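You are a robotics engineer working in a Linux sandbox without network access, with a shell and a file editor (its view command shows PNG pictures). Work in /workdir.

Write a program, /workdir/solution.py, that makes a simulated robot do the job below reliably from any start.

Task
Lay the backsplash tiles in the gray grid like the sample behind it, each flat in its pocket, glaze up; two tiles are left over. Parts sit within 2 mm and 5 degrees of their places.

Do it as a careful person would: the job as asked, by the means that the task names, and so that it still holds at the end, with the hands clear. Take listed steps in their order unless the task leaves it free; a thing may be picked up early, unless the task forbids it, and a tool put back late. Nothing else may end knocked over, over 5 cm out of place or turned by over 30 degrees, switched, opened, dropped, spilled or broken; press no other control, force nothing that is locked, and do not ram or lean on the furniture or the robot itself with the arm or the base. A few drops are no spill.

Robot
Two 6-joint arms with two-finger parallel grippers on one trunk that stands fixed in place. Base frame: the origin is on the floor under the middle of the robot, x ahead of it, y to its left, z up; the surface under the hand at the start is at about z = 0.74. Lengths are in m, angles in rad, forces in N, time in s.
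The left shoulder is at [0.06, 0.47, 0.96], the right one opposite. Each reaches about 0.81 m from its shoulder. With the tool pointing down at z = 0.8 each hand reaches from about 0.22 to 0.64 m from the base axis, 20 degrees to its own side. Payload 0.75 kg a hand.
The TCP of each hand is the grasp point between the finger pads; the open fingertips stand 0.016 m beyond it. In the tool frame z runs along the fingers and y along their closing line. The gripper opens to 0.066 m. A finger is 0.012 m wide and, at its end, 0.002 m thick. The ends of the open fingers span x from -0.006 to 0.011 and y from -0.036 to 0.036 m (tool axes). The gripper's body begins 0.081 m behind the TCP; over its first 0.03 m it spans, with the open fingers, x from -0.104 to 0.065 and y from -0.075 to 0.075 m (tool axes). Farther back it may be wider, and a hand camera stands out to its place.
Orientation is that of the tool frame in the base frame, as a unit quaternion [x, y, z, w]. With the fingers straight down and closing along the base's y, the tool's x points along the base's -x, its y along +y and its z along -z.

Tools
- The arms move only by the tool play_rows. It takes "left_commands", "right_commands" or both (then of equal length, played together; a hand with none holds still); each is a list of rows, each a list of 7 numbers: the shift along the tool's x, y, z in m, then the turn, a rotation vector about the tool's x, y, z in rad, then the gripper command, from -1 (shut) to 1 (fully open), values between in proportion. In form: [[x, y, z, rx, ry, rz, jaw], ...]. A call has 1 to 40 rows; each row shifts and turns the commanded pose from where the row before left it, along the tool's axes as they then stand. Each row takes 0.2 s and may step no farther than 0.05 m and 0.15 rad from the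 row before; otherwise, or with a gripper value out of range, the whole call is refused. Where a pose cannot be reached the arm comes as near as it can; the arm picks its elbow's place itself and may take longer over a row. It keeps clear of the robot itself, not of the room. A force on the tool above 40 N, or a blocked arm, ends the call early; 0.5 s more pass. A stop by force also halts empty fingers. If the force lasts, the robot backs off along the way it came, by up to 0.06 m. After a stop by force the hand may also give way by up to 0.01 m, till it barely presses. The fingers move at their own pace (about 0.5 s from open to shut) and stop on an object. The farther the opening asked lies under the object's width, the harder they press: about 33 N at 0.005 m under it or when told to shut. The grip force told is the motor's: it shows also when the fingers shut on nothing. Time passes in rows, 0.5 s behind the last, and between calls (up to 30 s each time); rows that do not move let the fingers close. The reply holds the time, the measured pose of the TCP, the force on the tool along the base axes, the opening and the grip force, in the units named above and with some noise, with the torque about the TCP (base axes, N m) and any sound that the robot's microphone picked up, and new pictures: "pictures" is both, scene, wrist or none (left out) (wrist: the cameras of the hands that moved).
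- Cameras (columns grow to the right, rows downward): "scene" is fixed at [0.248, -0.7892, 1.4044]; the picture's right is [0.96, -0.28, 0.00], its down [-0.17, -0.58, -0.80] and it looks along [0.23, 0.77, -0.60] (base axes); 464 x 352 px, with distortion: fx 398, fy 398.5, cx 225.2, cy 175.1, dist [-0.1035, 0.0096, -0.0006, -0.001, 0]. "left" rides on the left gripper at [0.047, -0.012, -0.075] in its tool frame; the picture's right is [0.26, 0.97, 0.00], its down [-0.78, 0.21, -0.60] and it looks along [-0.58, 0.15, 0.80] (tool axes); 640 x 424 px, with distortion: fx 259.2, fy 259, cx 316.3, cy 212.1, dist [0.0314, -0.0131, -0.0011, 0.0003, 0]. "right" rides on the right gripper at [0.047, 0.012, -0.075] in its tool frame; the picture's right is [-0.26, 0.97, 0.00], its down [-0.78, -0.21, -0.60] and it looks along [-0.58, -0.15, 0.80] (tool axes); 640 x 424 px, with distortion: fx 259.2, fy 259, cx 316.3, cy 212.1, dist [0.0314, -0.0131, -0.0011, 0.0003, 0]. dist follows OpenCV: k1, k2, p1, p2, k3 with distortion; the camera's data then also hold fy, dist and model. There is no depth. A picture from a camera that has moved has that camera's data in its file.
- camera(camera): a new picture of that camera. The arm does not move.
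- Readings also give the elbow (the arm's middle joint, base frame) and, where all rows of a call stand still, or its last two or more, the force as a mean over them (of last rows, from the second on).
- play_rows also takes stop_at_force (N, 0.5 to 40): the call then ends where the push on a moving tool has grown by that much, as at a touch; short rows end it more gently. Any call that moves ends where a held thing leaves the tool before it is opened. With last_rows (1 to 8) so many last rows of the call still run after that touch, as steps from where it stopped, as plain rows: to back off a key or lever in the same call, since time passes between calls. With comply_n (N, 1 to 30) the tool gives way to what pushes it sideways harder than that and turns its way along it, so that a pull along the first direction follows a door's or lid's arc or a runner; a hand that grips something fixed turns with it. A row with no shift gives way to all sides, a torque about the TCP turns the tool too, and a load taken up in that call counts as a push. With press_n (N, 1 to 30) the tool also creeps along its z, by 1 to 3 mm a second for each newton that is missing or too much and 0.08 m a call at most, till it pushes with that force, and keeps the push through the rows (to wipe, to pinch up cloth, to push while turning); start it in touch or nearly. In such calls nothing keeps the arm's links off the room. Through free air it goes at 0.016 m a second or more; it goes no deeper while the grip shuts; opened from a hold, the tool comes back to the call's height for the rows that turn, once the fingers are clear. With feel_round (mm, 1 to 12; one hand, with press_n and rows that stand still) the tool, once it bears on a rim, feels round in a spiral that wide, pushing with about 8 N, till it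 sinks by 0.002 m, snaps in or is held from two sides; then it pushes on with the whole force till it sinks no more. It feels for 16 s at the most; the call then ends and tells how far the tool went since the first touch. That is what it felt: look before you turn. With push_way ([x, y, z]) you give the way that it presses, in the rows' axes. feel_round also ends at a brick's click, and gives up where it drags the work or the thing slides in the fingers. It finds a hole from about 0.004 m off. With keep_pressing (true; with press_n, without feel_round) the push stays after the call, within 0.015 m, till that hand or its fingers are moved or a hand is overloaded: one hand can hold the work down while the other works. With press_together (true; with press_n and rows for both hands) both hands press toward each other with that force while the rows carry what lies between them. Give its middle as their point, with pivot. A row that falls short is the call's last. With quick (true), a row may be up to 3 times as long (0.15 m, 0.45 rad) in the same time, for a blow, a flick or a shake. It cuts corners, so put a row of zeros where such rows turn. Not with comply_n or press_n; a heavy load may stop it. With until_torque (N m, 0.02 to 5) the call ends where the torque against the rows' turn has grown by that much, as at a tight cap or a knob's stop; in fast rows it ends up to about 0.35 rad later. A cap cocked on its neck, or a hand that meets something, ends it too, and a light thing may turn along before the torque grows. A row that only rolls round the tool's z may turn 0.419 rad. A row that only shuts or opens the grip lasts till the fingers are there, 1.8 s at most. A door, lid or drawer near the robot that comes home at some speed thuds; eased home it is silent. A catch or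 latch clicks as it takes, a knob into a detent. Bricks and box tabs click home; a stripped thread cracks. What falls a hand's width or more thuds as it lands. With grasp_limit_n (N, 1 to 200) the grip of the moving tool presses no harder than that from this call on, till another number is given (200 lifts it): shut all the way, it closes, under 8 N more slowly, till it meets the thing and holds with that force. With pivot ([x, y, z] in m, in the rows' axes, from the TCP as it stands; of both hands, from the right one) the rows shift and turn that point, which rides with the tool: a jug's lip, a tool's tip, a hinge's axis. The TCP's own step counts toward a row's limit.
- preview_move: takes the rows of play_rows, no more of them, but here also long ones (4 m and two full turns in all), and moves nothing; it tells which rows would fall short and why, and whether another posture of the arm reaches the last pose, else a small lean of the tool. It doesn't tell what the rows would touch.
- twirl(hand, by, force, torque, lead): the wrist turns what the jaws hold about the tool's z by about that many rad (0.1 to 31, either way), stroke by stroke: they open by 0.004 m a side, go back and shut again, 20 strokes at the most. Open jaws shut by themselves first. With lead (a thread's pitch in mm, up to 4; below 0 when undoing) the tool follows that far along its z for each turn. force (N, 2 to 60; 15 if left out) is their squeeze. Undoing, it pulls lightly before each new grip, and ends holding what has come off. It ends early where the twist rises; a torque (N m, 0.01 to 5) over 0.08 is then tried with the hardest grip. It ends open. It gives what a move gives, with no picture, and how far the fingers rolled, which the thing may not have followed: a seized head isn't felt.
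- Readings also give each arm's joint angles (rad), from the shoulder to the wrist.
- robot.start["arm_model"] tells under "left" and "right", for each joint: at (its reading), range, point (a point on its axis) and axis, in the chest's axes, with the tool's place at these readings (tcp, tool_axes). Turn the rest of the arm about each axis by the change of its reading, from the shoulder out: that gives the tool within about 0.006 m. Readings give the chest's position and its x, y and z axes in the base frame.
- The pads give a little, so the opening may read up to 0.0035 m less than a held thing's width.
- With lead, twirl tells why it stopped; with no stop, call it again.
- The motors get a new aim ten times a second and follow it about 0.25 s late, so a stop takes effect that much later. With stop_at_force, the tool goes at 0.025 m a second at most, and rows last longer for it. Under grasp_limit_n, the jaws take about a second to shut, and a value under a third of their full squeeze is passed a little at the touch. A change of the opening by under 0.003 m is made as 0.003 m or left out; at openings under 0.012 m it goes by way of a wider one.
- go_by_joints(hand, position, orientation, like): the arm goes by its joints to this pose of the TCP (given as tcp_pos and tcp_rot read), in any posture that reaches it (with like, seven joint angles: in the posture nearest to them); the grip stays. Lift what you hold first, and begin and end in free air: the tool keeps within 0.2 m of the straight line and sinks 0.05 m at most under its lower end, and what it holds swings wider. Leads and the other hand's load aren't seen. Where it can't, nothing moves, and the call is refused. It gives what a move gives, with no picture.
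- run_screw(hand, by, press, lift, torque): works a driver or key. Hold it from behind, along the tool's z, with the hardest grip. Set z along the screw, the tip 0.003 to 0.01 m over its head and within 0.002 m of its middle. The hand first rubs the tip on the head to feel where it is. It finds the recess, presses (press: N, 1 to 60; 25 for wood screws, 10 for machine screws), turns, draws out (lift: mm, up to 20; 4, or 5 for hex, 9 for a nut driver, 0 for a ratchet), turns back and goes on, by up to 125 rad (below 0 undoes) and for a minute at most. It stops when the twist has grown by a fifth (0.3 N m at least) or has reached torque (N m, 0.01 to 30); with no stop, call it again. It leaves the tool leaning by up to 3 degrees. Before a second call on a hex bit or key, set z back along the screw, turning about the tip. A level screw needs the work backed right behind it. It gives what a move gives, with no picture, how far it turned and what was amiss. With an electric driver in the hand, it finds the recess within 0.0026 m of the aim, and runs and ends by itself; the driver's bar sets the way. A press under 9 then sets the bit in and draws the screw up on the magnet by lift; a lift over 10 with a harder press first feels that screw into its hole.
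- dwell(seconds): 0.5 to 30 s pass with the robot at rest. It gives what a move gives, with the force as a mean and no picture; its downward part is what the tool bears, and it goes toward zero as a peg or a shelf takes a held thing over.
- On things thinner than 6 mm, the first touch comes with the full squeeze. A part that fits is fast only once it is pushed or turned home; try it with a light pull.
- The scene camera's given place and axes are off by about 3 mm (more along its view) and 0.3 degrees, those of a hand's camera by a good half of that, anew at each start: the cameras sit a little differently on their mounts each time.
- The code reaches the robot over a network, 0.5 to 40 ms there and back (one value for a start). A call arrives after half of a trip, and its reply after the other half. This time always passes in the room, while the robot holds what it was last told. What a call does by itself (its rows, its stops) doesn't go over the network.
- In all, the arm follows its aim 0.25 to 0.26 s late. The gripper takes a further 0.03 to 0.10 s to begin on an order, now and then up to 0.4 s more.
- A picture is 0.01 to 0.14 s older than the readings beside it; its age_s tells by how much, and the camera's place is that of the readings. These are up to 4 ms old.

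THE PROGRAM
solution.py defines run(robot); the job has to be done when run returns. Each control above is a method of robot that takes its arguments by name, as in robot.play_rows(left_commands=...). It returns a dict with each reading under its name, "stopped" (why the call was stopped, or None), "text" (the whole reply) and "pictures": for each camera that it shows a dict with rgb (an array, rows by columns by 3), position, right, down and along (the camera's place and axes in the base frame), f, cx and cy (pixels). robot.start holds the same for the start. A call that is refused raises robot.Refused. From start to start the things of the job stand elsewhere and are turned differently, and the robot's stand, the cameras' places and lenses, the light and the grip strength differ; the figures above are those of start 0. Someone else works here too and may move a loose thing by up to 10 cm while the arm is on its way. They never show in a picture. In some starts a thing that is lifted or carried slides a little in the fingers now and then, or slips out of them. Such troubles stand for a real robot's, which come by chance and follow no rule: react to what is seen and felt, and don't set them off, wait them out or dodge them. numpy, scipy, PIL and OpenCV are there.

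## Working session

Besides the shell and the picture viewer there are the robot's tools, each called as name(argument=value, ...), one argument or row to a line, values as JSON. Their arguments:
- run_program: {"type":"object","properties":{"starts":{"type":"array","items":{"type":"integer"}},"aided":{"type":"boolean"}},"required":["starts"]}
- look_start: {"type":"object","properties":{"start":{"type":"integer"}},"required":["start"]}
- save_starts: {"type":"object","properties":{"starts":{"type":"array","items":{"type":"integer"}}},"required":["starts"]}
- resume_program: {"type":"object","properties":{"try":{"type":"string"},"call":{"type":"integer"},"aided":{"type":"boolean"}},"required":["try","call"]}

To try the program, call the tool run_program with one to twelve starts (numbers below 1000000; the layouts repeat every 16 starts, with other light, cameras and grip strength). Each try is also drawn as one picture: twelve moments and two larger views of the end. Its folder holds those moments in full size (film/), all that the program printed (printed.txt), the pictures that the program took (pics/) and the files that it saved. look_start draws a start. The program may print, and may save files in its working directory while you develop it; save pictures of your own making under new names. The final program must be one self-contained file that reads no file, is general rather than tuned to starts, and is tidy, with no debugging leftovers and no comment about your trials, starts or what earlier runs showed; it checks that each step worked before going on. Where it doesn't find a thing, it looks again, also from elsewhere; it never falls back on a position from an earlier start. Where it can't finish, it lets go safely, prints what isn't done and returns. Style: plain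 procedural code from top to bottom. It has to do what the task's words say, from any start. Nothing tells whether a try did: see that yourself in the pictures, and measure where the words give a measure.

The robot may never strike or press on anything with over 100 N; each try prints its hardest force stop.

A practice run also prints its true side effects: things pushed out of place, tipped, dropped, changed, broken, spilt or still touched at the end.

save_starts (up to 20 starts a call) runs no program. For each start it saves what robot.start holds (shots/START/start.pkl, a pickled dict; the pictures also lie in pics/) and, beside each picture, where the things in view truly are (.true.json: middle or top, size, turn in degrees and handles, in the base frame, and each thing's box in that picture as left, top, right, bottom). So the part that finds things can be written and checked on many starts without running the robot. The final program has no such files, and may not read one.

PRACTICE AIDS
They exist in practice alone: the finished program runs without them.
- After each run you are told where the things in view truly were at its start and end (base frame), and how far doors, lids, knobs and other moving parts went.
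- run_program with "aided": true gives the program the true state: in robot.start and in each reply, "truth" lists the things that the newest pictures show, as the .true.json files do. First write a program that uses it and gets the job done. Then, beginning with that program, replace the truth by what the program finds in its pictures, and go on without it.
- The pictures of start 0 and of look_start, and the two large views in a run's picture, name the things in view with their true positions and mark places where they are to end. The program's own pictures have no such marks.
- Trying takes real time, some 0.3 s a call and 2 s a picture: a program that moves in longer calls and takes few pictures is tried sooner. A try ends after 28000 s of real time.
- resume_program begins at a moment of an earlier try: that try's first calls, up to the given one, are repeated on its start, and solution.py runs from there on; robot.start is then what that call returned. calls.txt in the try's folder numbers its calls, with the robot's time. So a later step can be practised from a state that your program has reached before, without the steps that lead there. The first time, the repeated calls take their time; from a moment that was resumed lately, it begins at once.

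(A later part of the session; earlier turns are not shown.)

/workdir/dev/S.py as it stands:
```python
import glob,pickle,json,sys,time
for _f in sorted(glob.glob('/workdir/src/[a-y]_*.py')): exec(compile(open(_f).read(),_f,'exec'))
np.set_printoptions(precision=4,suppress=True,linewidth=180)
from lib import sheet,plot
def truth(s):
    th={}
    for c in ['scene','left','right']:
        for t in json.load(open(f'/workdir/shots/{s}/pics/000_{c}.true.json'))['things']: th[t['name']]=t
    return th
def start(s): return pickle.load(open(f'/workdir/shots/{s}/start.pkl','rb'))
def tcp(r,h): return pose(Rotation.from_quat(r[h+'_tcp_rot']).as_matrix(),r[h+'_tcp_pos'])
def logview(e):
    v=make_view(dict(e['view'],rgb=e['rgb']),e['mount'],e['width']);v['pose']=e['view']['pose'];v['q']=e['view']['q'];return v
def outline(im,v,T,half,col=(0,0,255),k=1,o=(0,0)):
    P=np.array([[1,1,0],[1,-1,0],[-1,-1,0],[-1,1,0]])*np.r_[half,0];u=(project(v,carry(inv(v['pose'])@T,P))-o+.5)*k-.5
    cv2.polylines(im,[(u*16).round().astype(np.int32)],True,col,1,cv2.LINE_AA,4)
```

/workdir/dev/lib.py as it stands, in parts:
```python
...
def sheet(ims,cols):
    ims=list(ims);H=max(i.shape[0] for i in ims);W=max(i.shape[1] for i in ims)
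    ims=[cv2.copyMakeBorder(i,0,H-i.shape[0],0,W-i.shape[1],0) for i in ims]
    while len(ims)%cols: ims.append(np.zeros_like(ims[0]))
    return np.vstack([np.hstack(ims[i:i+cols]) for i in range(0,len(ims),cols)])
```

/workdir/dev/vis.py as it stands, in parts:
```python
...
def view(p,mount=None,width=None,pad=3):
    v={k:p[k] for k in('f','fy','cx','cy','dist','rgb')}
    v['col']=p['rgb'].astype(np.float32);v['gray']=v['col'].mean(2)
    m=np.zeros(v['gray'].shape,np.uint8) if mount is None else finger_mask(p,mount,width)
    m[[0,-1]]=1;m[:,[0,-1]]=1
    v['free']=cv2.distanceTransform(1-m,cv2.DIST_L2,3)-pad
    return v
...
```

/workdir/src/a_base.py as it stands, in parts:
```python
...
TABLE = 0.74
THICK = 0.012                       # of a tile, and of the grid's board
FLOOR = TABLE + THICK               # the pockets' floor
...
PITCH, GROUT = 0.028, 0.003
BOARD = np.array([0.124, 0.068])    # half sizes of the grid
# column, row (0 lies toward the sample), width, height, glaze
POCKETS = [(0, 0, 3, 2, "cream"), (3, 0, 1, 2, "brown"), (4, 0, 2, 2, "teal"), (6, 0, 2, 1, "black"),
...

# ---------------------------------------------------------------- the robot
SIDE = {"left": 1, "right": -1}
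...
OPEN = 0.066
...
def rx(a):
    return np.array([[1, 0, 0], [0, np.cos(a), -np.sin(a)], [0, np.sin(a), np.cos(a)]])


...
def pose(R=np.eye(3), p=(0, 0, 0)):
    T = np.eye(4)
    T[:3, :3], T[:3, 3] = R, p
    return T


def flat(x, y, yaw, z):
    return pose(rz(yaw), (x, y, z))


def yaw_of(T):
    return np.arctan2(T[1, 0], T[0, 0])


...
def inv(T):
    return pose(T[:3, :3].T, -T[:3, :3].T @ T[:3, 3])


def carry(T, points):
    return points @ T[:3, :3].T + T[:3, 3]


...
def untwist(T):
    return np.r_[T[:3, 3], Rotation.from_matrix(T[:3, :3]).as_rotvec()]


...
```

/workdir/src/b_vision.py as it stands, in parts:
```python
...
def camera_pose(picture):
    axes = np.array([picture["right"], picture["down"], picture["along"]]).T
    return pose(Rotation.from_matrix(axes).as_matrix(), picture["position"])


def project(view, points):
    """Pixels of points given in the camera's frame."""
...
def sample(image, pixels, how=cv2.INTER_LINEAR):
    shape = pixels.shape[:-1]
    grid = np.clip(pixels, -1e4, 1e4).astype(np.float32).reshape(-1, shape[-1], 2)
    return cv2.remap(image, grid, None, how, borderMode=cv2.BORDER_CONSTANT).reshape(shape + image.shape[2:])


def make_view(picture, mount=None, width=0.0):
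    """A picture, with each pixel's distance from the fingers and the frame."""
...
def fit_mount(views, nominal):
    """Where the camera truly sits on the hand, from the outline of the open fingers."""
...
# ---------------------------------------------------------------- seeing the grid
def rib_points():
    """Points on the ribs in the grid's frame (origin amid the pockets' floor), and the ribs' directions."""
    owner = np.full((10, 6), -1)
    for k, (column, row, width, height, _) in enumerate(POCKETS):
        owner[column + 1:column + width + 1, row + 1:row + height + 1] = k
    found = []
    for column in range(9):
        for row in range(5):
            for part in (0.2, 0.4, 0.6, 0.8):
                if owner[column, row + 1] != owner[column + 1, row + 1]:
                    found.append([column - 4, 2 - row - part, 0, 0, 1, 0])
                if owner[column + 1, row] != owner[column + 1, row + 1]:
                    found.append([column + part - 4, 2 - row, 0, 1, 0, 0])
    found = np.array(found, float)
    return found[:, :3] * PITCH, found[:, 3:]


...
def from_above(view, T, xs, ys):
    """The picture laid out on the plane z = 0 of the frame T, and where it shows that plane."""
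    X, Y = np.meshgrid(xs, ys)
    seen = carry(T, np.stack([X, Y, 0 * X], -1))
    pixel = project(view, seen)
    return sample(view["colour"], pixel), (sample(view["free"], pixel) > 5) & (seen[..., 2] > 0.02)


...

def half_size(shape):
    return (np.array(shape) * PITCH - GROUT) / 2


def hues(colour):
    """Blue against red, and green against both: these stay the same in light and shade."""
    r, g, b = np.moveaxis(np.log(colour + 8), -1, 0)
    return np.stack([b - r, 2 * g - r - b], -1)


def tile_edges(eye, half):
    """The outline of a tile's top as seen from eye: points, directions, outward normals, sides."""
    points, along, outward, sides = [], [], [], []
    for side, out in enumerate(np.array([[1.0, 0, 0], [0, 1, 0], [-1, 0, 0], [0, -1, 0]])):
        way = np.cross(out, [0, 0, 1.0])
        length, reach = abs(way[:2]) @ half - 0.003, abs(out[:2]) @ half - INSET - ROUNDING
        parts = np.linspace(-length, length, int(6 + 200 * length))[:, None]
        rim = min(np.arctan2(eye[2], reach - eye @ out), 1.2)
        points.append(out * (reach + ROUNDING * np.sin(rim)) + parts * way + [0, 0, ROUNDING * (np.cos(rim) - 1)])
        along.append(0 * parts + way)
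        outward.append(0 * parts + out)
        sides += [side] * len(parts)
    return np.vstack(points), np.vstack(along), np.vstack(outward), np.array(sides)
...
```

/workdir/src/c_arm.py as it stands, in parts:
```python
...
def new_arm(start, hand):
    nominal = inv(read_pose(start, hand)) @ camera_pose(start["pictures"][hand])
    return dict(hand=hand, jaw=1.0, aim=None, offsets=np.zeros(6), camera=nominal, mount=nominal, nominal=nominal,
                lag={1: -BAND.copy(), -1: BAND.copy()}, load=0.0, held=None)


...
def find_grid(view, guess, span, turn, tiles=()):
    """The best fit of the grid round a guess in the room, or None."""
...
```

```bash
cd /workdir; cat dev/e8.py; cat dev/reach.py; python dev/reach.py; cat dev/show.py; cat dev/lib.py | head -60; ls runs; cat runs/010_start12/calls.txt | tail -5
```

```text
def run(robot):
    job=begin(robot);survey(job,('right',));robot=job['robot'];h='right';arm=job['arms'][h]
    tol=np.array([.001,.001,.0006,.012,.012,.012]);I=np.eye(4)
    for x,y,tl in((.38,-.1,0.),(.36,-.25,.5)):
        T=grasp_pose(flat(x,y,0,TABLE),0,tl,-.01);goto(job,arm,T);o=[]
        for k in range(10):
            follow(job,arm,straight(arm,raised(T,-.002*(k+1))),learn=0);o.append(tip_z(arm).min()*1000-740)
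        print('touch',np.array(o),tip_z(arm)*1000-740,job['reply'][h+'_wrist_force']);snap(job,arm,'touch')
    for name,tilt,depth,along,opts in[('small teal',.45,.004,0,range(4)),('short white',.0,.003,0,(0,2)),('large cream',.45,.004,0,(0,2)),('square black',.7,.003,0,range(4)),('large cream',.6,.006,-.025,(0,2)),('short black',.3,.002,0,(1,3))]:
        name+=' tile';P=tpose(job,name);hd=best_heading(arm,P,tilt,opts);T=grasp_pose(P,hd,tilt,depth,along);part=inv(T)@P
        set_opening(job,arm,OPEN,0);goto(job,arm,raised(T,.03));snap(job,arm,name+' hover')
        follow(job,arm,straight(arm,raised(T,.002)));settle(job,arm,part,P,tol);relax(job,arm);snap(job,arm,name+' down');print(name,tshow(job,name),'depth',752-tip_z(arm)*1000)
        set_opening(job,arm,0,4);snap(job,arm,name+' shut');print('  shut',tshow(job,name),arm['width'],arm['squeeze'],752-tip_z(arm)*1000)
        follow(job,arm,straight(arm,raised(T,.025)));snap(job,arm,name+' up');print('  up',tshow(job,name),arm['width'],miss(arm,part,raised(P,.025))*1000)
        follow(job,arm,straight(arm,pose(p=(-.08,0,.025))@T));follow(job,arm,straight(arm,raised(T,.025)));snap(job,arm,name+' moved');print('  moved',tshow(job,name),arm['width'],miss(arm,part,raised(P,.025))*1000)
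        follow(job,arm,straight(arm,raised(T,.004)));settle(job,arm,part,raised(P,.004),tol);relax(job,arm);snap(job,arm,name+' low');a=tshow(job,name)
        set_opening(job,arm,min(OPEN,arm['width']+.008),4);snap(job,arm,name+' free');print('  free',a,tshow(job,name),arm['width'])
    goto(job,arm,raised(T,.1))
    pickle.dump(LOG,open('log.pkl','wb'))
from lib import *
PAT={'large cream':(0,0,3,2),'short brown':(3,0,1,2),'square teal':(4,0,2,2),'short black':(6,0,2,1),'square white':(6,1,2,2),'short white':(0,2,1,2),'square black':(1,2,2,2),'short teal':(3,2,2,1),'small yellow':(5,2,1,1),'long brown':(3,3,3,1),'small teal':(6,3,1,1),'small cream':(7,3,1,1)}
def truth(s):
    th={}
    for c in ['scene','left','right']:
        for t in json.load(open(f'../shots/{s}/pics/000_{c}.true.json'))['things']: th[t['name']]=t
    return th
def slack(tip,z,side):
    w=tip-0.2157*z-np.array([0.06,0.47*side,0.96])
    ez=0.3058*np.sin(0.153+0.03);ex=0.3058*np.cos(0.153+0.03)
    return ex+np.sqrt(max(0.09-(w[2]-ez)**2,0))-np.hypot(*w[:2])
def mint(tip,yaws,margin=0.008):
    best=(99,None)
    for side in(1,-1):
        for y in yaws:
            for t in range(0,80):
                z=np.array([np.sin(np.radians(t))*np.cos(y),np.sin(np.radians(t))*np.sin(y),-np.cos(np.radians(t))])
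                if slack(tip,z,side)>margin:
                    if t<best[0]:best=(t,'L' if side>0 else 'R',round(np.degrees(y))%360)
                    break
    return best
if __name__=='__main__':
  print('   ',' '.join(f'{n[:2]+n.split()[1][:3]:>6}' for n in PAT))
  for s in range(16):
    th=truth(s);g=th['laying grid'];a=np.radians(g['yaw']);u=np.array([np.cos(a),np.sin(a),0]);v=np.array([-np.sin(a),np.cos(a),0])
    o=[];o2=[]
    for n,(c,r,w,h) in PAT.items():
        p=np.array(g['centre'])+u*(c+w/2-4)*.028+v*(2-r-h/2)*.028;p[2]=0.764
        ys=[a,a+np.pi]+([a+np.pi/2,a-np.pi/2] if w<3 else [])
        b=mint(p,ys);o.append(f'{b[0]:>4}{b[1] or "-"} ')
        t=th.get(n+' tile')
        if t:
            y=np.radians(t['yaw']);p=np.array(t['centre']);p[2]=.748
            b=mint(p,[y,y+np.pi]+([y+np.pi/2,y-np.pi/2] if w<3 else []));o2.append(f'{b[0]:>4}{b[1] or "-"} ')
        else:o2.append('    ? ')
    print(f'{s:2d} P',' '.join(o),g['centre'][:2],g['yaw']);print('   T',' '.join(o2))
     lacre  shbro  sqtea  shbla  sqwhi  shwhi  sqbla  shtea  smyel  lobro  smtea  smcre
from S import *
L=pickle.load(open(f'../runs/{sys.argv[1]}/log.pkl','rb'));sel=eval(sys.argv[2]);sc=float(sys.argv[3]) if len(sys.argv)>3 else .6
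cols=int(sys.argv[4]) if len(sys.argv)>4 else 4
crop=eval(sys.argv[5]) if len(sys.argv)>5 else (0,0,640,424)
ims=[]
for i in sel:
    if i>=len(L):break
    im=cv2.resize(L[i]['rgb'][crop[1]:crop[3],crop[0]:crop[2],::-1],None,fx=sc,fy=sc,interpolation=cv2.INTER_AREA if sc<1 else cv2.INTER_CUBIC);cv2.putText(im,f"{i} {L[i]['tag']}",(3,im.shape[0]-6),0,.45,(0,255,255));ims.append(im)
cv2.imwrite('m.png',sheet(ims,cols))
import json,pickle,numpy as np,cv2
from scipy.optimize import least_squares
from scipy.spatial.transform import Rotation as Ro
np.set_printoptions(precision=4,suppress=True,linewidth=180)
def loadpic(f):
    p=json.load(open(f[:-4]+'.json'));p={k:(np.array(v,float) if isinstance(v,list) else v) for k,v in p.items()}
    p['rgb']=cv2.imread(f)[:,:,::-1].copy();return p
def Kof(p): return np.array([[p['f'],0,p['cx']],[0,p['fy'],p['cy']],[0,0,1]])
def Rof(p): return Ro.from_matrix(np.array([p['right'],p['down'],p['along']]).T).as_matrix()
def proj(p,R,c,P):
    Q=(np.asarray(P,float).reshape(-1,3)-c)@R
    return cv2.projectPoints(Q,np.zeros(3),np.zeros(3),Kof(p),np.array(p['dist'],float))[0][:,0]
def rays(p,R,uv):
    n=cv2.undistortPoints(np.asarray(uv,float).reshape(-1,1,2),Kof(p),np.array(p['dist'],float))[:,0]
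    return np.c_[n,np.ones(len(n))]@R.T
def plot(xs,yss,title='',size=(440,300),xt=None,yr=None):
    im=np.full((size[1],size[0],3),255,np.uint8)
    xs=np.asarray(xs,float);yss=[np.asarray(y,float) for y in yss]
    y0,y1=yr if yr else (min(np.nanmin(y) for y in yss),max(np.nanmax(y) for y in yss))
    X=lambda x:((x-xs.min())/(xs.max()-xs.min())*(size[0]-50)+40)
    Y=lambda y:(size[1]-20-(y-y0)/(y1-y0+1e-12)*(size[1]-40))
    for t in (xt if xt is not None else np.linspace(xs.min(),xs.max(),6)):
        cv2.line(im,(int(X(t)),20),(int(X(t)),size[1]-20),(220,220,220));cv2.putText(im,f'{t:.3g}',(int(X(t))-8,size[1]-5),0,0.35,(0,0,0))
    for t in np.linspace(y0,y1,5):
        cv2.line(im,(40,int(Y(t))),(size[0]-10,int(Y(t))),(220,220,220));cv2.putText(im,f'{t:.3g}',(0,int(Y(t))),0,0.35,(0,0,0))
    for y,c in zip(yss,[(0,0,200),(0,150,0),(200,0,0),(0,0,0),(200,0,200),(0,160,160)]*3):
        cv2.polylines(im,[np.c_[X(xs),Y(y)].astype(np.int32)],False,c,1,cv2.LINE_AA)
    cv2.putText(im,title,(45,13),0,0.45,(0,0,0));return im
def sheet(ims,cols):
    ims=list(ims);H=max(i.shape[0] for i in ims);W=max(i.shape[1] for i in ims)
    ims=[cv2.copyMakeBorder(i,0,H-i.shape[0],0,W-i.shape[1],0) for i in ims]
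    while len(ims)%cols: ims.append(np.zeros_like(ims[0]))
    return np.vstack([np.hstack(ims[i:i+cols]) for i in range(0,len(ims),cols)])
002_start1
003_start0
004_start0
004_start12
005_start12
006_start12
007_start12
008_start12
009_start12
010_start12
209 248.6 s play_rows
210 248.6 s camera
211 250.1 s play_rows
212 250.2 s camera
213 253.1 s play_rowsTraceback (most recent call last):
  File "/workdir/dev/reach.py", line 25, in <module>
    th=truth(s);g=th['laying grid'];a=np.radians(g['yaw']);u=np.array([np.cos(a),np.sin(a),0]);v=np.array([-np.sin(a),np.cos(a),0])
  File "/workdir/dev/reach.py", line 6, in truth
    for t in json.load(open(f'../shots/{s}/pics/000_{c}.true.json'))['things']: th[t['name']]=t
                       ~~~~^^^^^^^^^^^^^^^^^^^^^^^^^^^^^^^^^^^^^^^^
FileNotFoundError: [Errno 2] No such file or directory: '../shots/0/pics/000_scene.true.json'
```

look_start(
  start=1,
)

```text
clock: 0.0
left_tcp_pos: [0.3527, 0.225, 1.0743]
left_tcp_rot: [0.003, 1.0, 0.006, -0.008]
left_wrist_force: [-0.1, 0.6, -0.7]
left_torque: [0.01, 0.0, 0.0]
left_grip_width: 0.066
left_gripper_force: 0.1
left_joint angles: [0.696, 0.091, 0.0, 1.412, 0.0, 1.66, 0.691]
left_elbow: [0.126, 0.415, 1.2528]
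right_tcp_pos: [0.279, -0.0743, 1.0625]
right_tcp_rot: [-0.002, 1.0, -0.009, -0.004]
right_wrist_force: [-0.9, -0.8, 0.1]
right_torque: [-0.02, 0.03, -0.01]
right_grip_width: 0.066
right_gripper_force: 0.0
right_joint angles: [1.066, 0.351, 0.0, 1.084, 0.0, 1.728, 1.061]
right_elbow: [0.137, -0.331, 1.2211]
chest position: [-0.0001, -0.0001, 0.96]
chest axes: [[1.0, -0.0004, 0.0], [0.0004, 1.0, 0.0], [0.0, 0.0, 1.0]]
pictures: runs/011_start1/pics/000_scene.png, runs/011_start1/pics/000_right.png, runs/011_start1/pics/000_left.png
```

View /workdir/runs/011_start1/pics/000_scene.png

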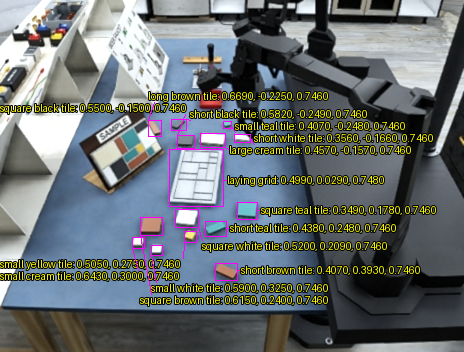

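View /workdir/runs/011_start1/pics/000_right.png

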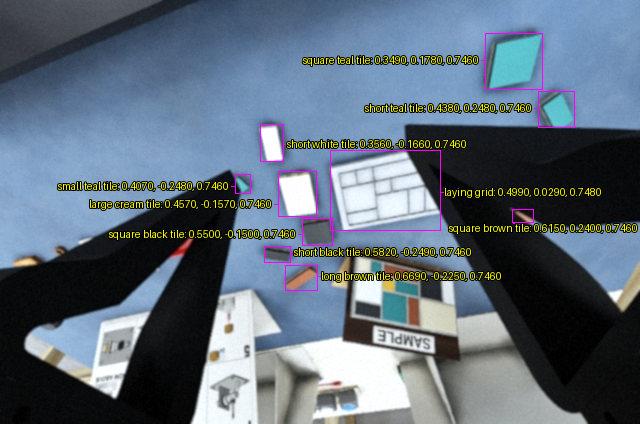

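```bash
cd /workdir/dev; python reach.py; python - <<'E'
from S import *
for s in (0,1):
    for n,t in truth(s).items(): print(s,n,t.get('centre'),t.get('size'),t.get('yaw'))
E
```

```text
     lacre  shbro  sqtea  shbla  sqwhi  shwhi  sqbla  shtea  smyel  lobro  smtea  smcre
 0 P   99-    27R    15R     7R     0R    13L    23R    10R     0R     0R     0R     0R  [0.535, -0.06] -90.0
   T    0R     0L     0L     0R     9L     0R     0R     0L     0L    99-     0R     0L 
 1 P    6L    17L    29R    16R     4R     0L     0L     8L    12R     5L     0R     0R  [0.499, 0.029] -94.0
   T    0R     0L     0L     0R     0L     0R     0R     0L     0L    99-     0R     6L 
 2 P    0R     1R     7R    21R     9R     0R     0R     0R     0R     0R     0R     0R  [0.471, -0.069] -20.0
   T    0R     0L     0L     0R     0L     0R     0R     0L     0L     0R     0R     0L 
 3 P    4R     0R     0R     0R     0R     1R     0R     0R     0R     0R     0R     0R  [0.443, -0.105] -96.0
   T    0R     0L     0L     0R    37L     0R     3R     3L     0L     0R     0R     0L 
 4 P   99-    30R    19R    13R     1R    99-    25R    13R     5R     3R     0R     0R  [0.585, -0.106] -91.0
   T    0R     0L     0R     0R    41L     0R    19R     7L     0L    37R     0R     0L 
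 5 P    0L     0L     1L    13L     6R     0L     0L     0R     0R     0R     0R     0R  [0.397, -0.012] -12.0
   T    0R     0L     0L     0R     0L     0R     0R     0L     0L     0R     0R     0L 
 6 P   25R     8R     0R     0R     0R     4L    11L     0R     0R     0R     0R     0R  [0.483, -0.06] -107.0
   T    0R     0L     0L     0R     0L     0R     0R     0L     0L     0R     0R     0L 
 7 P   22L    47L    32R    23R    11R     0L    10L    25R    15R    19R     2R     0R  [0.543, -0.007] -82.0
   T    0R     0L     0L     0R     5L     0R     0R     0L     0L     0R     0R     0L 
 8 P   13L    20R    23R    34R    20R     1R     2R     9R    12R     8R     7R    10R  [0.539, -0.054] -37.0
   T    0R     0L     0L     0R     6L     0R     0R     0L     0L    99-     0R     4L 
 9 P   19R     3R     0R     0R     0R     0L     4R     0R     0R     0R     0R     0R  [0.461, -0.065] -99.0
   T    0R     0L     0L     0R     0L     0R     0R     0L     0L     6R     0R     0L 
10 P    6R    22R    38R    99-    99-     0R     0R    13R    26R    10R    27R    38R  [0.522, -0.036] 2.0
   T    0R     0L     0L     0R    15L     0R    11R     0L     0L    99-     0R     0L 
11 P   10L    11R     0R     0R     0R     0L     0L     1R     0R     0R     0R     0R  [0.449, -0.016] -104.0
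   T    0R     0L     0L     0R     0L     0R     0R     0L     0L    99-     0R     0L 
12 P   12L    30L    20R    10R     0R     0L     0L    16R     4R     4R     0R     0R  [0.501, -0.007] -88.0
   T    0R     0L     0L     0R    26L     0R     0R     0L     0L    99-     0R     0L 
13 P    0L     5L    10L     0R     0R     0L     0L     0L     1L     0L     0L     0R  [0.454, 0.038] -112.0
   T    0R     0L     0L    15R     0L     0R     0R     0L     0L    13R     0R     0L 
14 P   38L    99-    47R    35R    21R     8L    20L    36R    24R    42L    11R     6R  [0.578, -0.006] -81.0
   T    0R     0L     0L     0R    17L     0R    13R     0L     0L    99-     0R     0L 
15 P   31L    37L    35R    18R     6R     0L     6L    27L    14R    14R     0R     0R  [0.53, 0.001] -93.0
   T    0R     0L     0L     0R     0L     0R     0R     0L     0L     0R     0R     0L 
0 laying grid [0.535, -0.06, 0.748] [0.248, 0.136, 0.016] -90.0
0 large cream tile [0.461, -0.255, 0.746] [0.081, 0.053, 0.012] 2.0
0 short brown tile [0.405, 0.201, 0.746] [0.053, 0.025, 0.012] -18.0
0 square teal tile [0.383, 0.1, 0.746] [0.053, 0.053, 0.012] -63.0
0 short black tile [0.627, -0.363, 0.746] [0.053, 0.025, 0.012] -90.0
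0 square white tile [0.572, 0.128, 0.746] [0.053, 0.053, 0.012] -100.0
0 short white tile [0.396, -0.326, 0.746] [0.053, 0.025, 0.012] 19.0
0 square black tile [0.599, -0.252, 0.746] [0.053, 0.053, 0.012] -78.0
0 short teal tile [0.476, 0.127, 0.746] [0.053, 0.025, 0.012] 11.0
0 small yellow tile [0.485, 0.236, 0.746] [0.025, 0.025, 0.012] -119.0
0 long brown tile [0.727, -0.336, 0.746] [0.081, 0.025, 0.012] -74.0
0 small teal tile [0.544, -0.316, 0.746] [0.025, 0.025, 0.012] -55.0
0 small cream tile [0.541, 0.266, 0.746] [0.025, 0.025, 0.012] -72.0
0 mosaic sample [0.692, -0.07, 0.817] [0.248, 0.127, 0.154] -87.0
1 laying grid [0.499, 0.029, 0.748] [0.248, 0.136, 0.016] -94.0
1 large cream tile [0.457, -0.157, 0.746] [0.081, 0.053, 0.012] -8.0
1 short brown tile [0.407, 0.393, 0.746] [0.053, 0.025, 0.012] -29.0
1 square teal tile [0.349, 0.178, 0.746] [0.053, 0.053, 0.012] 174.0
1 short black tile [0.582, -0.249, 0.746] [0.053, 0.025, 0.012] -120.0
1 square white tile [0.52, 0.209, 0.746] [0.053, 0.053, 0.012] -98.0
1 short white tile [0.356, -0.166, 0.746] [0.053, 0.025, 0.012] -11.0
1 square black tile [0.55, -0.15, 0.746] [0.053, 0.053, 0.012] -95.0
1 short teal tile [0.438, 0.248, 0.746] [0.053, 0.025, 0.012] 29.0
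1 small yellow tile [0.505, 0.275, 0.746] [0.025, 0.025, 0.012] 67.0
1 long brown tile [0.669, -0.225, 0.746] [0.081, 0.025, 0.012] -63.0
1 small teal tile [0.407, -0.248, 0.746] [0.025, 0.025, 0.012] -69.0
1 small cream tile [0.643, 0.3, 0.746] [0.025, 0.025, 0.012] -89.0
1 small white tile [0.59, 0.325, 0.746] [0.025, 0.025, 0.012] -90.0
1 square brown tile [0.615, 0.24, 0.746] [0.053, 0.053, 0.012] -90.0
```

```bash
cd /workdir/dev; cat t1.py; cat > t3.py <<'E'
from S import *
# rectify the sample using truth + grid-based camera pose
ims=[];keep={}
for s in range(16):
    st=start(s);th=truth(s);g=th['laying grid'];G=flat(*g['centre'][:2],np.radians(g['yaw']),FLOOR)
    m=th['mosaic sample'];M=flat(*m['centre'][:2],np.radians(m['yaw']),TABLE)
    for h in SIDE:
        arm=new_arm(st,h);p=st['pictures'][h];mount=fit_mount([make_view(p)],arm['nominal'])
        v=make_view(p,mount if mount is not None else arm['nominal'],OPEN);v['pose']=camera_pose(p)
        f=find_grid(v,G,.08,12)
        if not f: print(s,h,'no');continue
        v['pose']=G@inv(f['pose']);keep[s,h]=(mount,v['pose'])
        if h=='right' and s<8:
            P=M@pose(rx(np.radians(60)),(0,-0.045,0))
            c,sh=from_above(v,inv(v['pose'])@P,np.arange(-.15,.15,.0008),np.arange(.2,-.03,-.0008));ims.append(c.astype(np.uint8)[...,::-1])
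    print(s,m['centre'],m['yaw'],np.round((inv(G)@M)[:2,3],3))
pickle.dump(keep,open('startposes.pkl','wb'))
cv2.imwrite('m.png',sheet(ims,4))
E
time python t3.py
```

```text
from S import *
for s in range(16):
    r=start(s);g=truth(s)['laying grid'];G=flat(*g['centre'][:2],np.radians(g['yaw']),FLOOR);o=[]
    for h in('left','right','scene'):
        p=r['pictures'][h];C=camera_pose(p);t0=time.time()
        if h!='scene':
            M=inv(tcp(r,h))@C;M2=fit_mount([make_view(p)],M);v=make_view(p,M2 if M2 is not None else M,OPEN)
        else:v=make_view(p);M=M2=np.eye(4)
        c=search_grid(v,inv(C)@flat(.48,0,0,FLOOR),.25,np.radians(np.arange(-180,180,5)),6)
        fs=[fit_grid(v,T,[.03]*3+[.15]*3,(10,8,6,6,4,4,3,2,2,2)) for T in c];f=max(fs,key=lambda f:f['count']);e=untwist(inv(G)@C@f['pose'])
        print(s,h,None if M2 is None else ((M2-M)[:3,3]*1000).round(1),[f['count'] for f in fs].__repr__().replace('np.int64',''),round(f['share'],2),(e[:3]*1000).round(),np.degrees(e[3:]).round(),round(time.time()-t0,1))
0 [0.692, -0.07, 0.817] -87.0 [0.01  0.157]Traceback (most recent call last):
  File "/workdir/dev/t3.py", line 6, in <module>
    m=th['mosaic sample'];M=flat(*m['centre'][:2],np.radians(m['yaw']),TABLE)
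      ~~^^^^^^^^^^^^^^^^^
KeyError: 'mosaic sample'

real	0m5.389s
user	0m2.771s
sys	0m0.336s
```

View /workdir/dev/m.png

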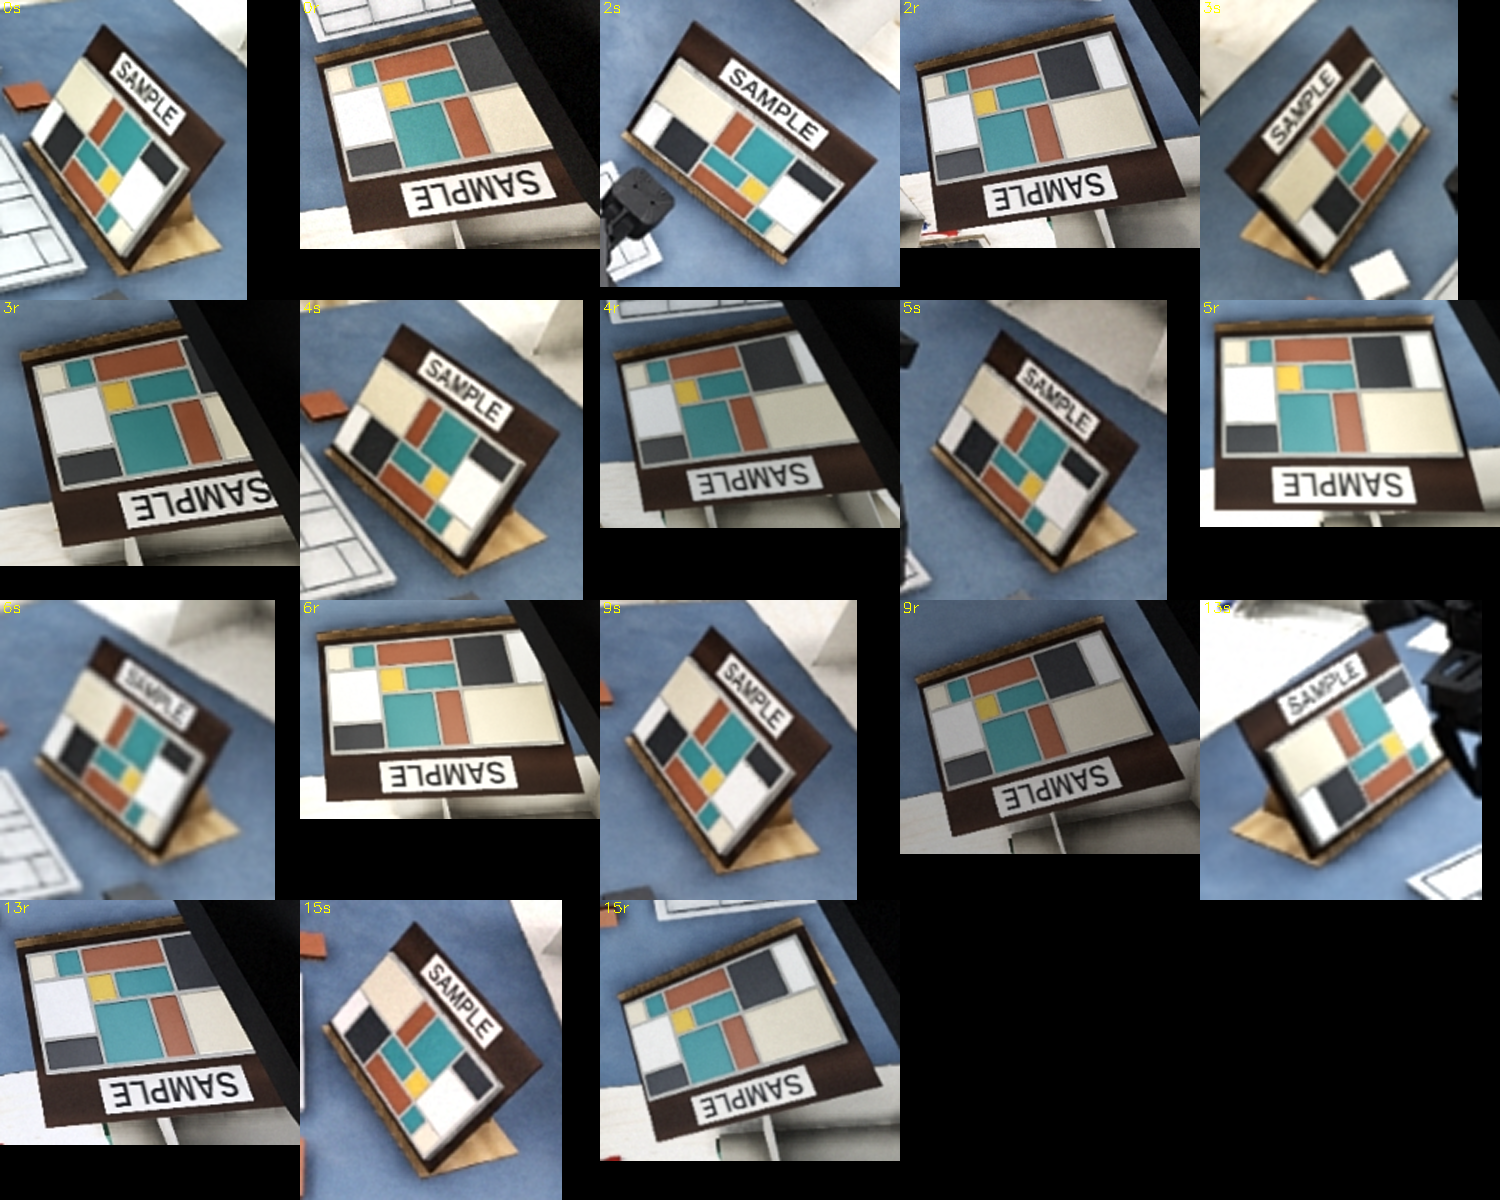

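```bash
cd /workdir/dev; cat > t3.py <<'E'
from S import *
ims=[];keep={}
for s in range(16):
    st=start(s);th=truth(s);g=th['laying grid'];G=flat(*g['centre'][:2],np.radians(g['yaw']),FLOOR)
    m=th.get('mosaic sample')
    for h in SIDE:
        arm=new_arm(st,h);p=st['pictures'][h];mount=fit_mount([make_view(p)],arm['nominal'])
        if mount is None:print('no mount',s,h);mount=arm['nominal']
        v=make_view(p,mount,OPEN);v['pose']=camera_pose(p)
        f=find_grid(v,G,.08,12)
        if not f: print(s,h,'no');continue
        v['pose']=G@inv(f['pose']);keep[s,h]=(mount,v['pose'])
        if h=='right' and m:
            M=flat(*m['centre'][:2],np.radians(m['yaw']),TABLE)
            P=M@pose(rx(np.radians(60)),(0,-0.055,0))
            c,sh=from_above(v,inv(v['pose'])@P,np.arange(-.15,.15,.0008),np.arange(.2,-.03,-.0008));ims.append(c.astype(np.uint8)[...,::-1])
    if m:print(s,m['centre'],m['yaw'],np.round((inv(G)@M)[:2,3],3))
pickle.dump(keep,open('startposes.pkl','wb'))
cv2.imwrite('m.png',sheet(ims,4))
E
time python t3.py
```

```text
0 [0.692, -0.07, 0.817] -87.0 [0.01  0.157]
2 [0.719, -0.15, 0.817] -85.0 [0.261 0.009]
3 [0.715, -0.093, 0.817] -88.0 [-0.04   0.269]
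4 [0.762, -0.107, 0.817] -80.0 [-0.002  0.177]
5 [0.704, -0.066, 0.817] -98.0 [0.312 0.011]
6 [0.685, -0.082, 0.817] -95.0 [-0.038  0.2  ]
7 left no
9 [0.714, -0.075, 0.817] -83.0 [-0.03   0.251]
13 [0.718, 0.009, 0.817] -95.0 [-0.072  0.256]
14 left no
15 [0.73, -0.066, 0.817] -68.0 [0.056 0.203]
real	0m29.918s
user	0m18.496s
sys	0m0.523s
```

View /workdir/dev/m.png

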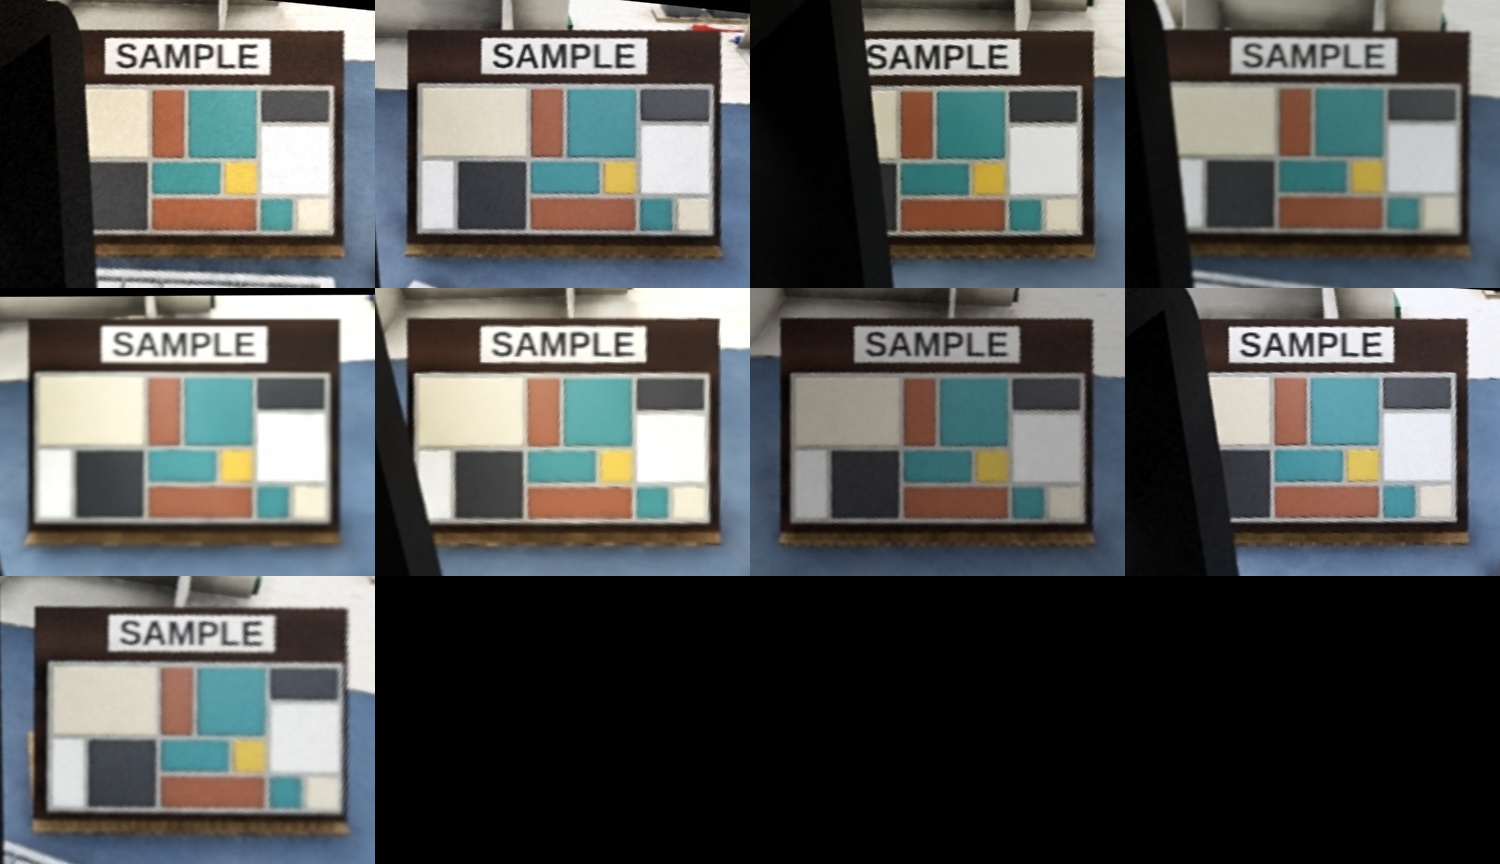

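```bash
cd /workdir; cp -r src src_old; python - <<'E'
import re
a=open('src/a_base.py').read()
a=a.replace('''from scipy.optimize import least_squares
''','''from scipy.optimize import least_squares, linear_sum_assignment
''')
i=a.index('# column, row (0');j=a.index('# ---------------------------------------------------------------- the robot')
a=a[:i]+'''# The grid's pockets: column, row (0 is the sample's top row), width and height in cells.
POCKETS = [(0, 0, 3, 2), (3, 0, 1, 2), (4, 0, 2, 2), (6, 0, 2, 1), (6, 1, 2, 2), (0, 2, 1, 2),
           (1, 2, 2, 2), (3, 2, 2, 1), (5, 2, 1, 1), (3, 3, 3, 1), (6, 3, 1, 1), (7, 3, 1, 1)]
SPARE = 2                           # tiles that are left over
SAMPLE_MIDDLE, SAMPLE_SLOPE = 0.069, np.radians(60)     # its mosaic's middle above the table, and its slope

'''+a[j:]
open('src/a_base.py','w').write(a)
b=open('src/b_vision.py').read()
b=b.replace('''def rib_points():
    """Points on the ribs in the grid's frame (origin amid the pockets' floor), and the ribs' directions."""
    owner = np.full((10, 6), -1)
    for k, (column, row, width, height, _) in enumerate(POCKETS):
        owner[column + 1:column + width + 1, row + 1:row + height + 1] = k
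    found = []
''','''def half_size(shape):
    return (np.array(shape) * PITCH - GROUT) / 2


def seat(k):
    """A tile in pocket k: its top's middle in the grid's frame (origin amid the floor), and its half sizes."""
    column, row, width, height = POCKETS[k]
    return pose(p=((column + width / 2 - 4) * PITCH, (2 - row - height / 2) * PITCH, THICK)), half_size((width, height))


def cell_owners():
    """The pocket that each cell belongs to, with a border of -1."""
    owner = np.full((10, 6), -1)
    for k, (column, row, width, height) in enumerate(POCKETS):
        owner[column + 1:column + width + 1, row + 1:row + height + 1] = k
    return owner


def rib_points():
    """Points on the ribs in the grid's frame, and the ribs' directions."""
    owner, found = cell_owners(), []
''')
b=b.replace('''def half_size(shape):
    return (np.array(shape) * PITCH - GROUT) / 2


def hues''','''def hues''')
b+='''

# ---------------------------------------------------------------- seeing the sample
def mosaic_of(stand):
    return stand @ pose(rx(SAMPLE_SLOPE), (0, 0, SAMPLE_MIDDLE))


def find_sample(view):
    """The sample's stand: where the picture is even within each tile of the mosaic and differs between them."""
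    columns, rows = [part.ravel() for part in np.meshgrid(np.arange(0.27, 8, 0.5), np.arange(0.27, 4, 0.5))]
    member = np.eye(len(POCKETS), dtype=np.float32)[cell_owners()[columns.astype(int) + 1, rows.astype(int) + 1]]
    points = np.stack([columns - 4, 2 - rows, 0 * rows], 1) * PITCH
    image, eye = cv2.blur(view["colour"], (3, 3)), inv(view["pose"])
    best, spans = (0, 0.72, 0, -np.pi / 2), (0.17, 0.24, 0.65)
    for cell, turn in ((0.01, 0.13), (0.003, 0.04), (0.001, 0.015)):
        X, Y = np.meshgrid(*[at + np.arange(-span, span + 1e-6, cell) for at, span in zip(best[1:3], spans)])
        shifts = np.stack([X.ravel(), Y.ravel(), 0 * X.ravel()], 1) @ eye[:3, :3].T
        found = []
        for yaw in best[3] + np.arange(-spans[2], spans[2] + 1e-6, turn):
            pixel = project(view, (carry(eye @ mosaic_of(flat(0, 0, yaw, TABLE)), points) + shifts[:, None]).astype(np.float32))
            shown = (sample(view["free"], pixel) > 3).astype(np.float32)
            colour = sample(image, pixel).transpose(2, 0, 1) * shown
            count, squares = shown.sum(1) + 1e-3, (colour ** 2).sum((0, 2))
            within = squares - ((colour @ member) ** 2 / (shown @ member + 1e-3)).sum((0, 2))
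            overall = squares - (colour.sum(2) ** 2).sum(0) / count
            score = (overall / count + 200) / (within / count + 200) * (count > 0.6 * len(points))
            found.append((score.max(), X.ravel()[score.argmax()], Y.ravel()[score.argmax()], yaw))
        best, spans = max(found), (2 * cell, 2 * cell, 2 * turn)
    return (flat(*best[1:], TABLE), best[0])
'''
open('src/b_vision.py','w').write(b)
E
cd dev; cat > t4.py <<'E'
from S import *
K=pickle.load(open('startposes.pkl','rb'))
for s in range(16):
    st=start(s);th=truth(s);m=th.get('mosaic sample')
    for h in SIDE:
        if (s,h) not in K:continue
        v=make_view(st['pictures'][h],K[s,h][0],OPEN);v['pose']=K[s,h][1];t0=time.time()
        T,sc=find_sample(v);e=None
        if m:e=untwist(inv(flat(*m['centre'][:2],np.radians(m['yaw']),TABLE))@T)[[0,1,5]]
        print(s,h,round(sc,1),T[:2,3],round(np.degrees(yaw_of(T))),e,round(time.time()-t0,1))
E
python t4.py
```

```text
0 left 7.8 [0.866 0.215] -94 [-0.2755  0.1887 -0.1274] 1.0
0 right 60.0 [ 0.667 -0.072] -88 [ 0.0007 -0.0251 -0.0224] 1.2
1 left 5.7 [0.836 0.121] -103 None 0.9
1 right 58.9 [ 0.716 -0.008] -126 None 0.9
2 left 7.3 [0.834 0.002] -83 [-0.1414  0.1278  0.0427] 1.0
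2 right 55.4 [ 0.694 -0.153] -86 [ 0.0008 -0.0252 -0.0223] 1.5
3 left 8.1 [0.802 0.159] -110 [-0.2488  0.0957 -0.3799] 1.4
3 right 53.5 [ 0.688 -0.094] -88 [ 0.0001 -0.027   0.0051] 1.3
4 left 8.1 [0.891 0.155] -111 [-0.2356  0.1725 -0.5495] 1.2
4 right 45.8 [ 0.737 -0.111] -82 [-0.0004 -0.0253 -0.0295] 1.2
5 left 7.9 [0.821 0.259] -94 [-0.3381  0.0706  0.0746] 0.8
5 right 54.5 [ 0.679 -0.059] -99 [-0.0035 -0.0257 -0.0154] 0.7
6 left 5.9 [0.8   0.196] -113 [-0.287   0.0903 -0.3127] 1.1
6 right 52.7 [ 0.659 -0.08 ] -97 [ 0.0003 -0.0261 -0.0327] 1.7
7 right 67.7 [ 0.751 -0.067] -121 None 1.4
8 left 7.8 [0.835 0.229] -112 None 1.1
8 right 60.2 [ 0.763 -0.101] -81 None 0.9
9 left 10.6 [0.827 0.084] -94 [-0.144   0.1315 -0.1972] 1.5
9 right 31.9 [ 0.687 -0.078] -83 [-0.0003 -0.0272 -0.0022] 1.2
10 left 9.3 [0.878 0.072] -91 None 1.1
10 right 54.5 [ 0.725 -0.041] -83 None 0.6
11 left 6.6 [0.704 0.152] -110 None 1.4
11 right 64.4 [ 0.689 -0.02 ] -111 None 1.4
12 left 8.4 [0.631 0.094] -136 None 1.3
12 right 62.0 [ 0.721 -0.105] -105 None 0.9
13 left 6.0 [0.816 0.119] -98 [-0.1181  0.088  -0.0527] 1.1
13 right 54.0 [0.693 0.012] -96 [-0.0008 -0.0252 -0.0177] 1.0
14 right 48.4 [ 0.788 -0.031] -65 None 0.8
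15 left 7.4 [0.823 0.092] -87 [-0.1117  0.1454 -0.334 ] 0.9
15 right 51.6 [ 0.705 -0.078] -69 [ 0.0018 -0.0277 -0.019 ] 0.7
```

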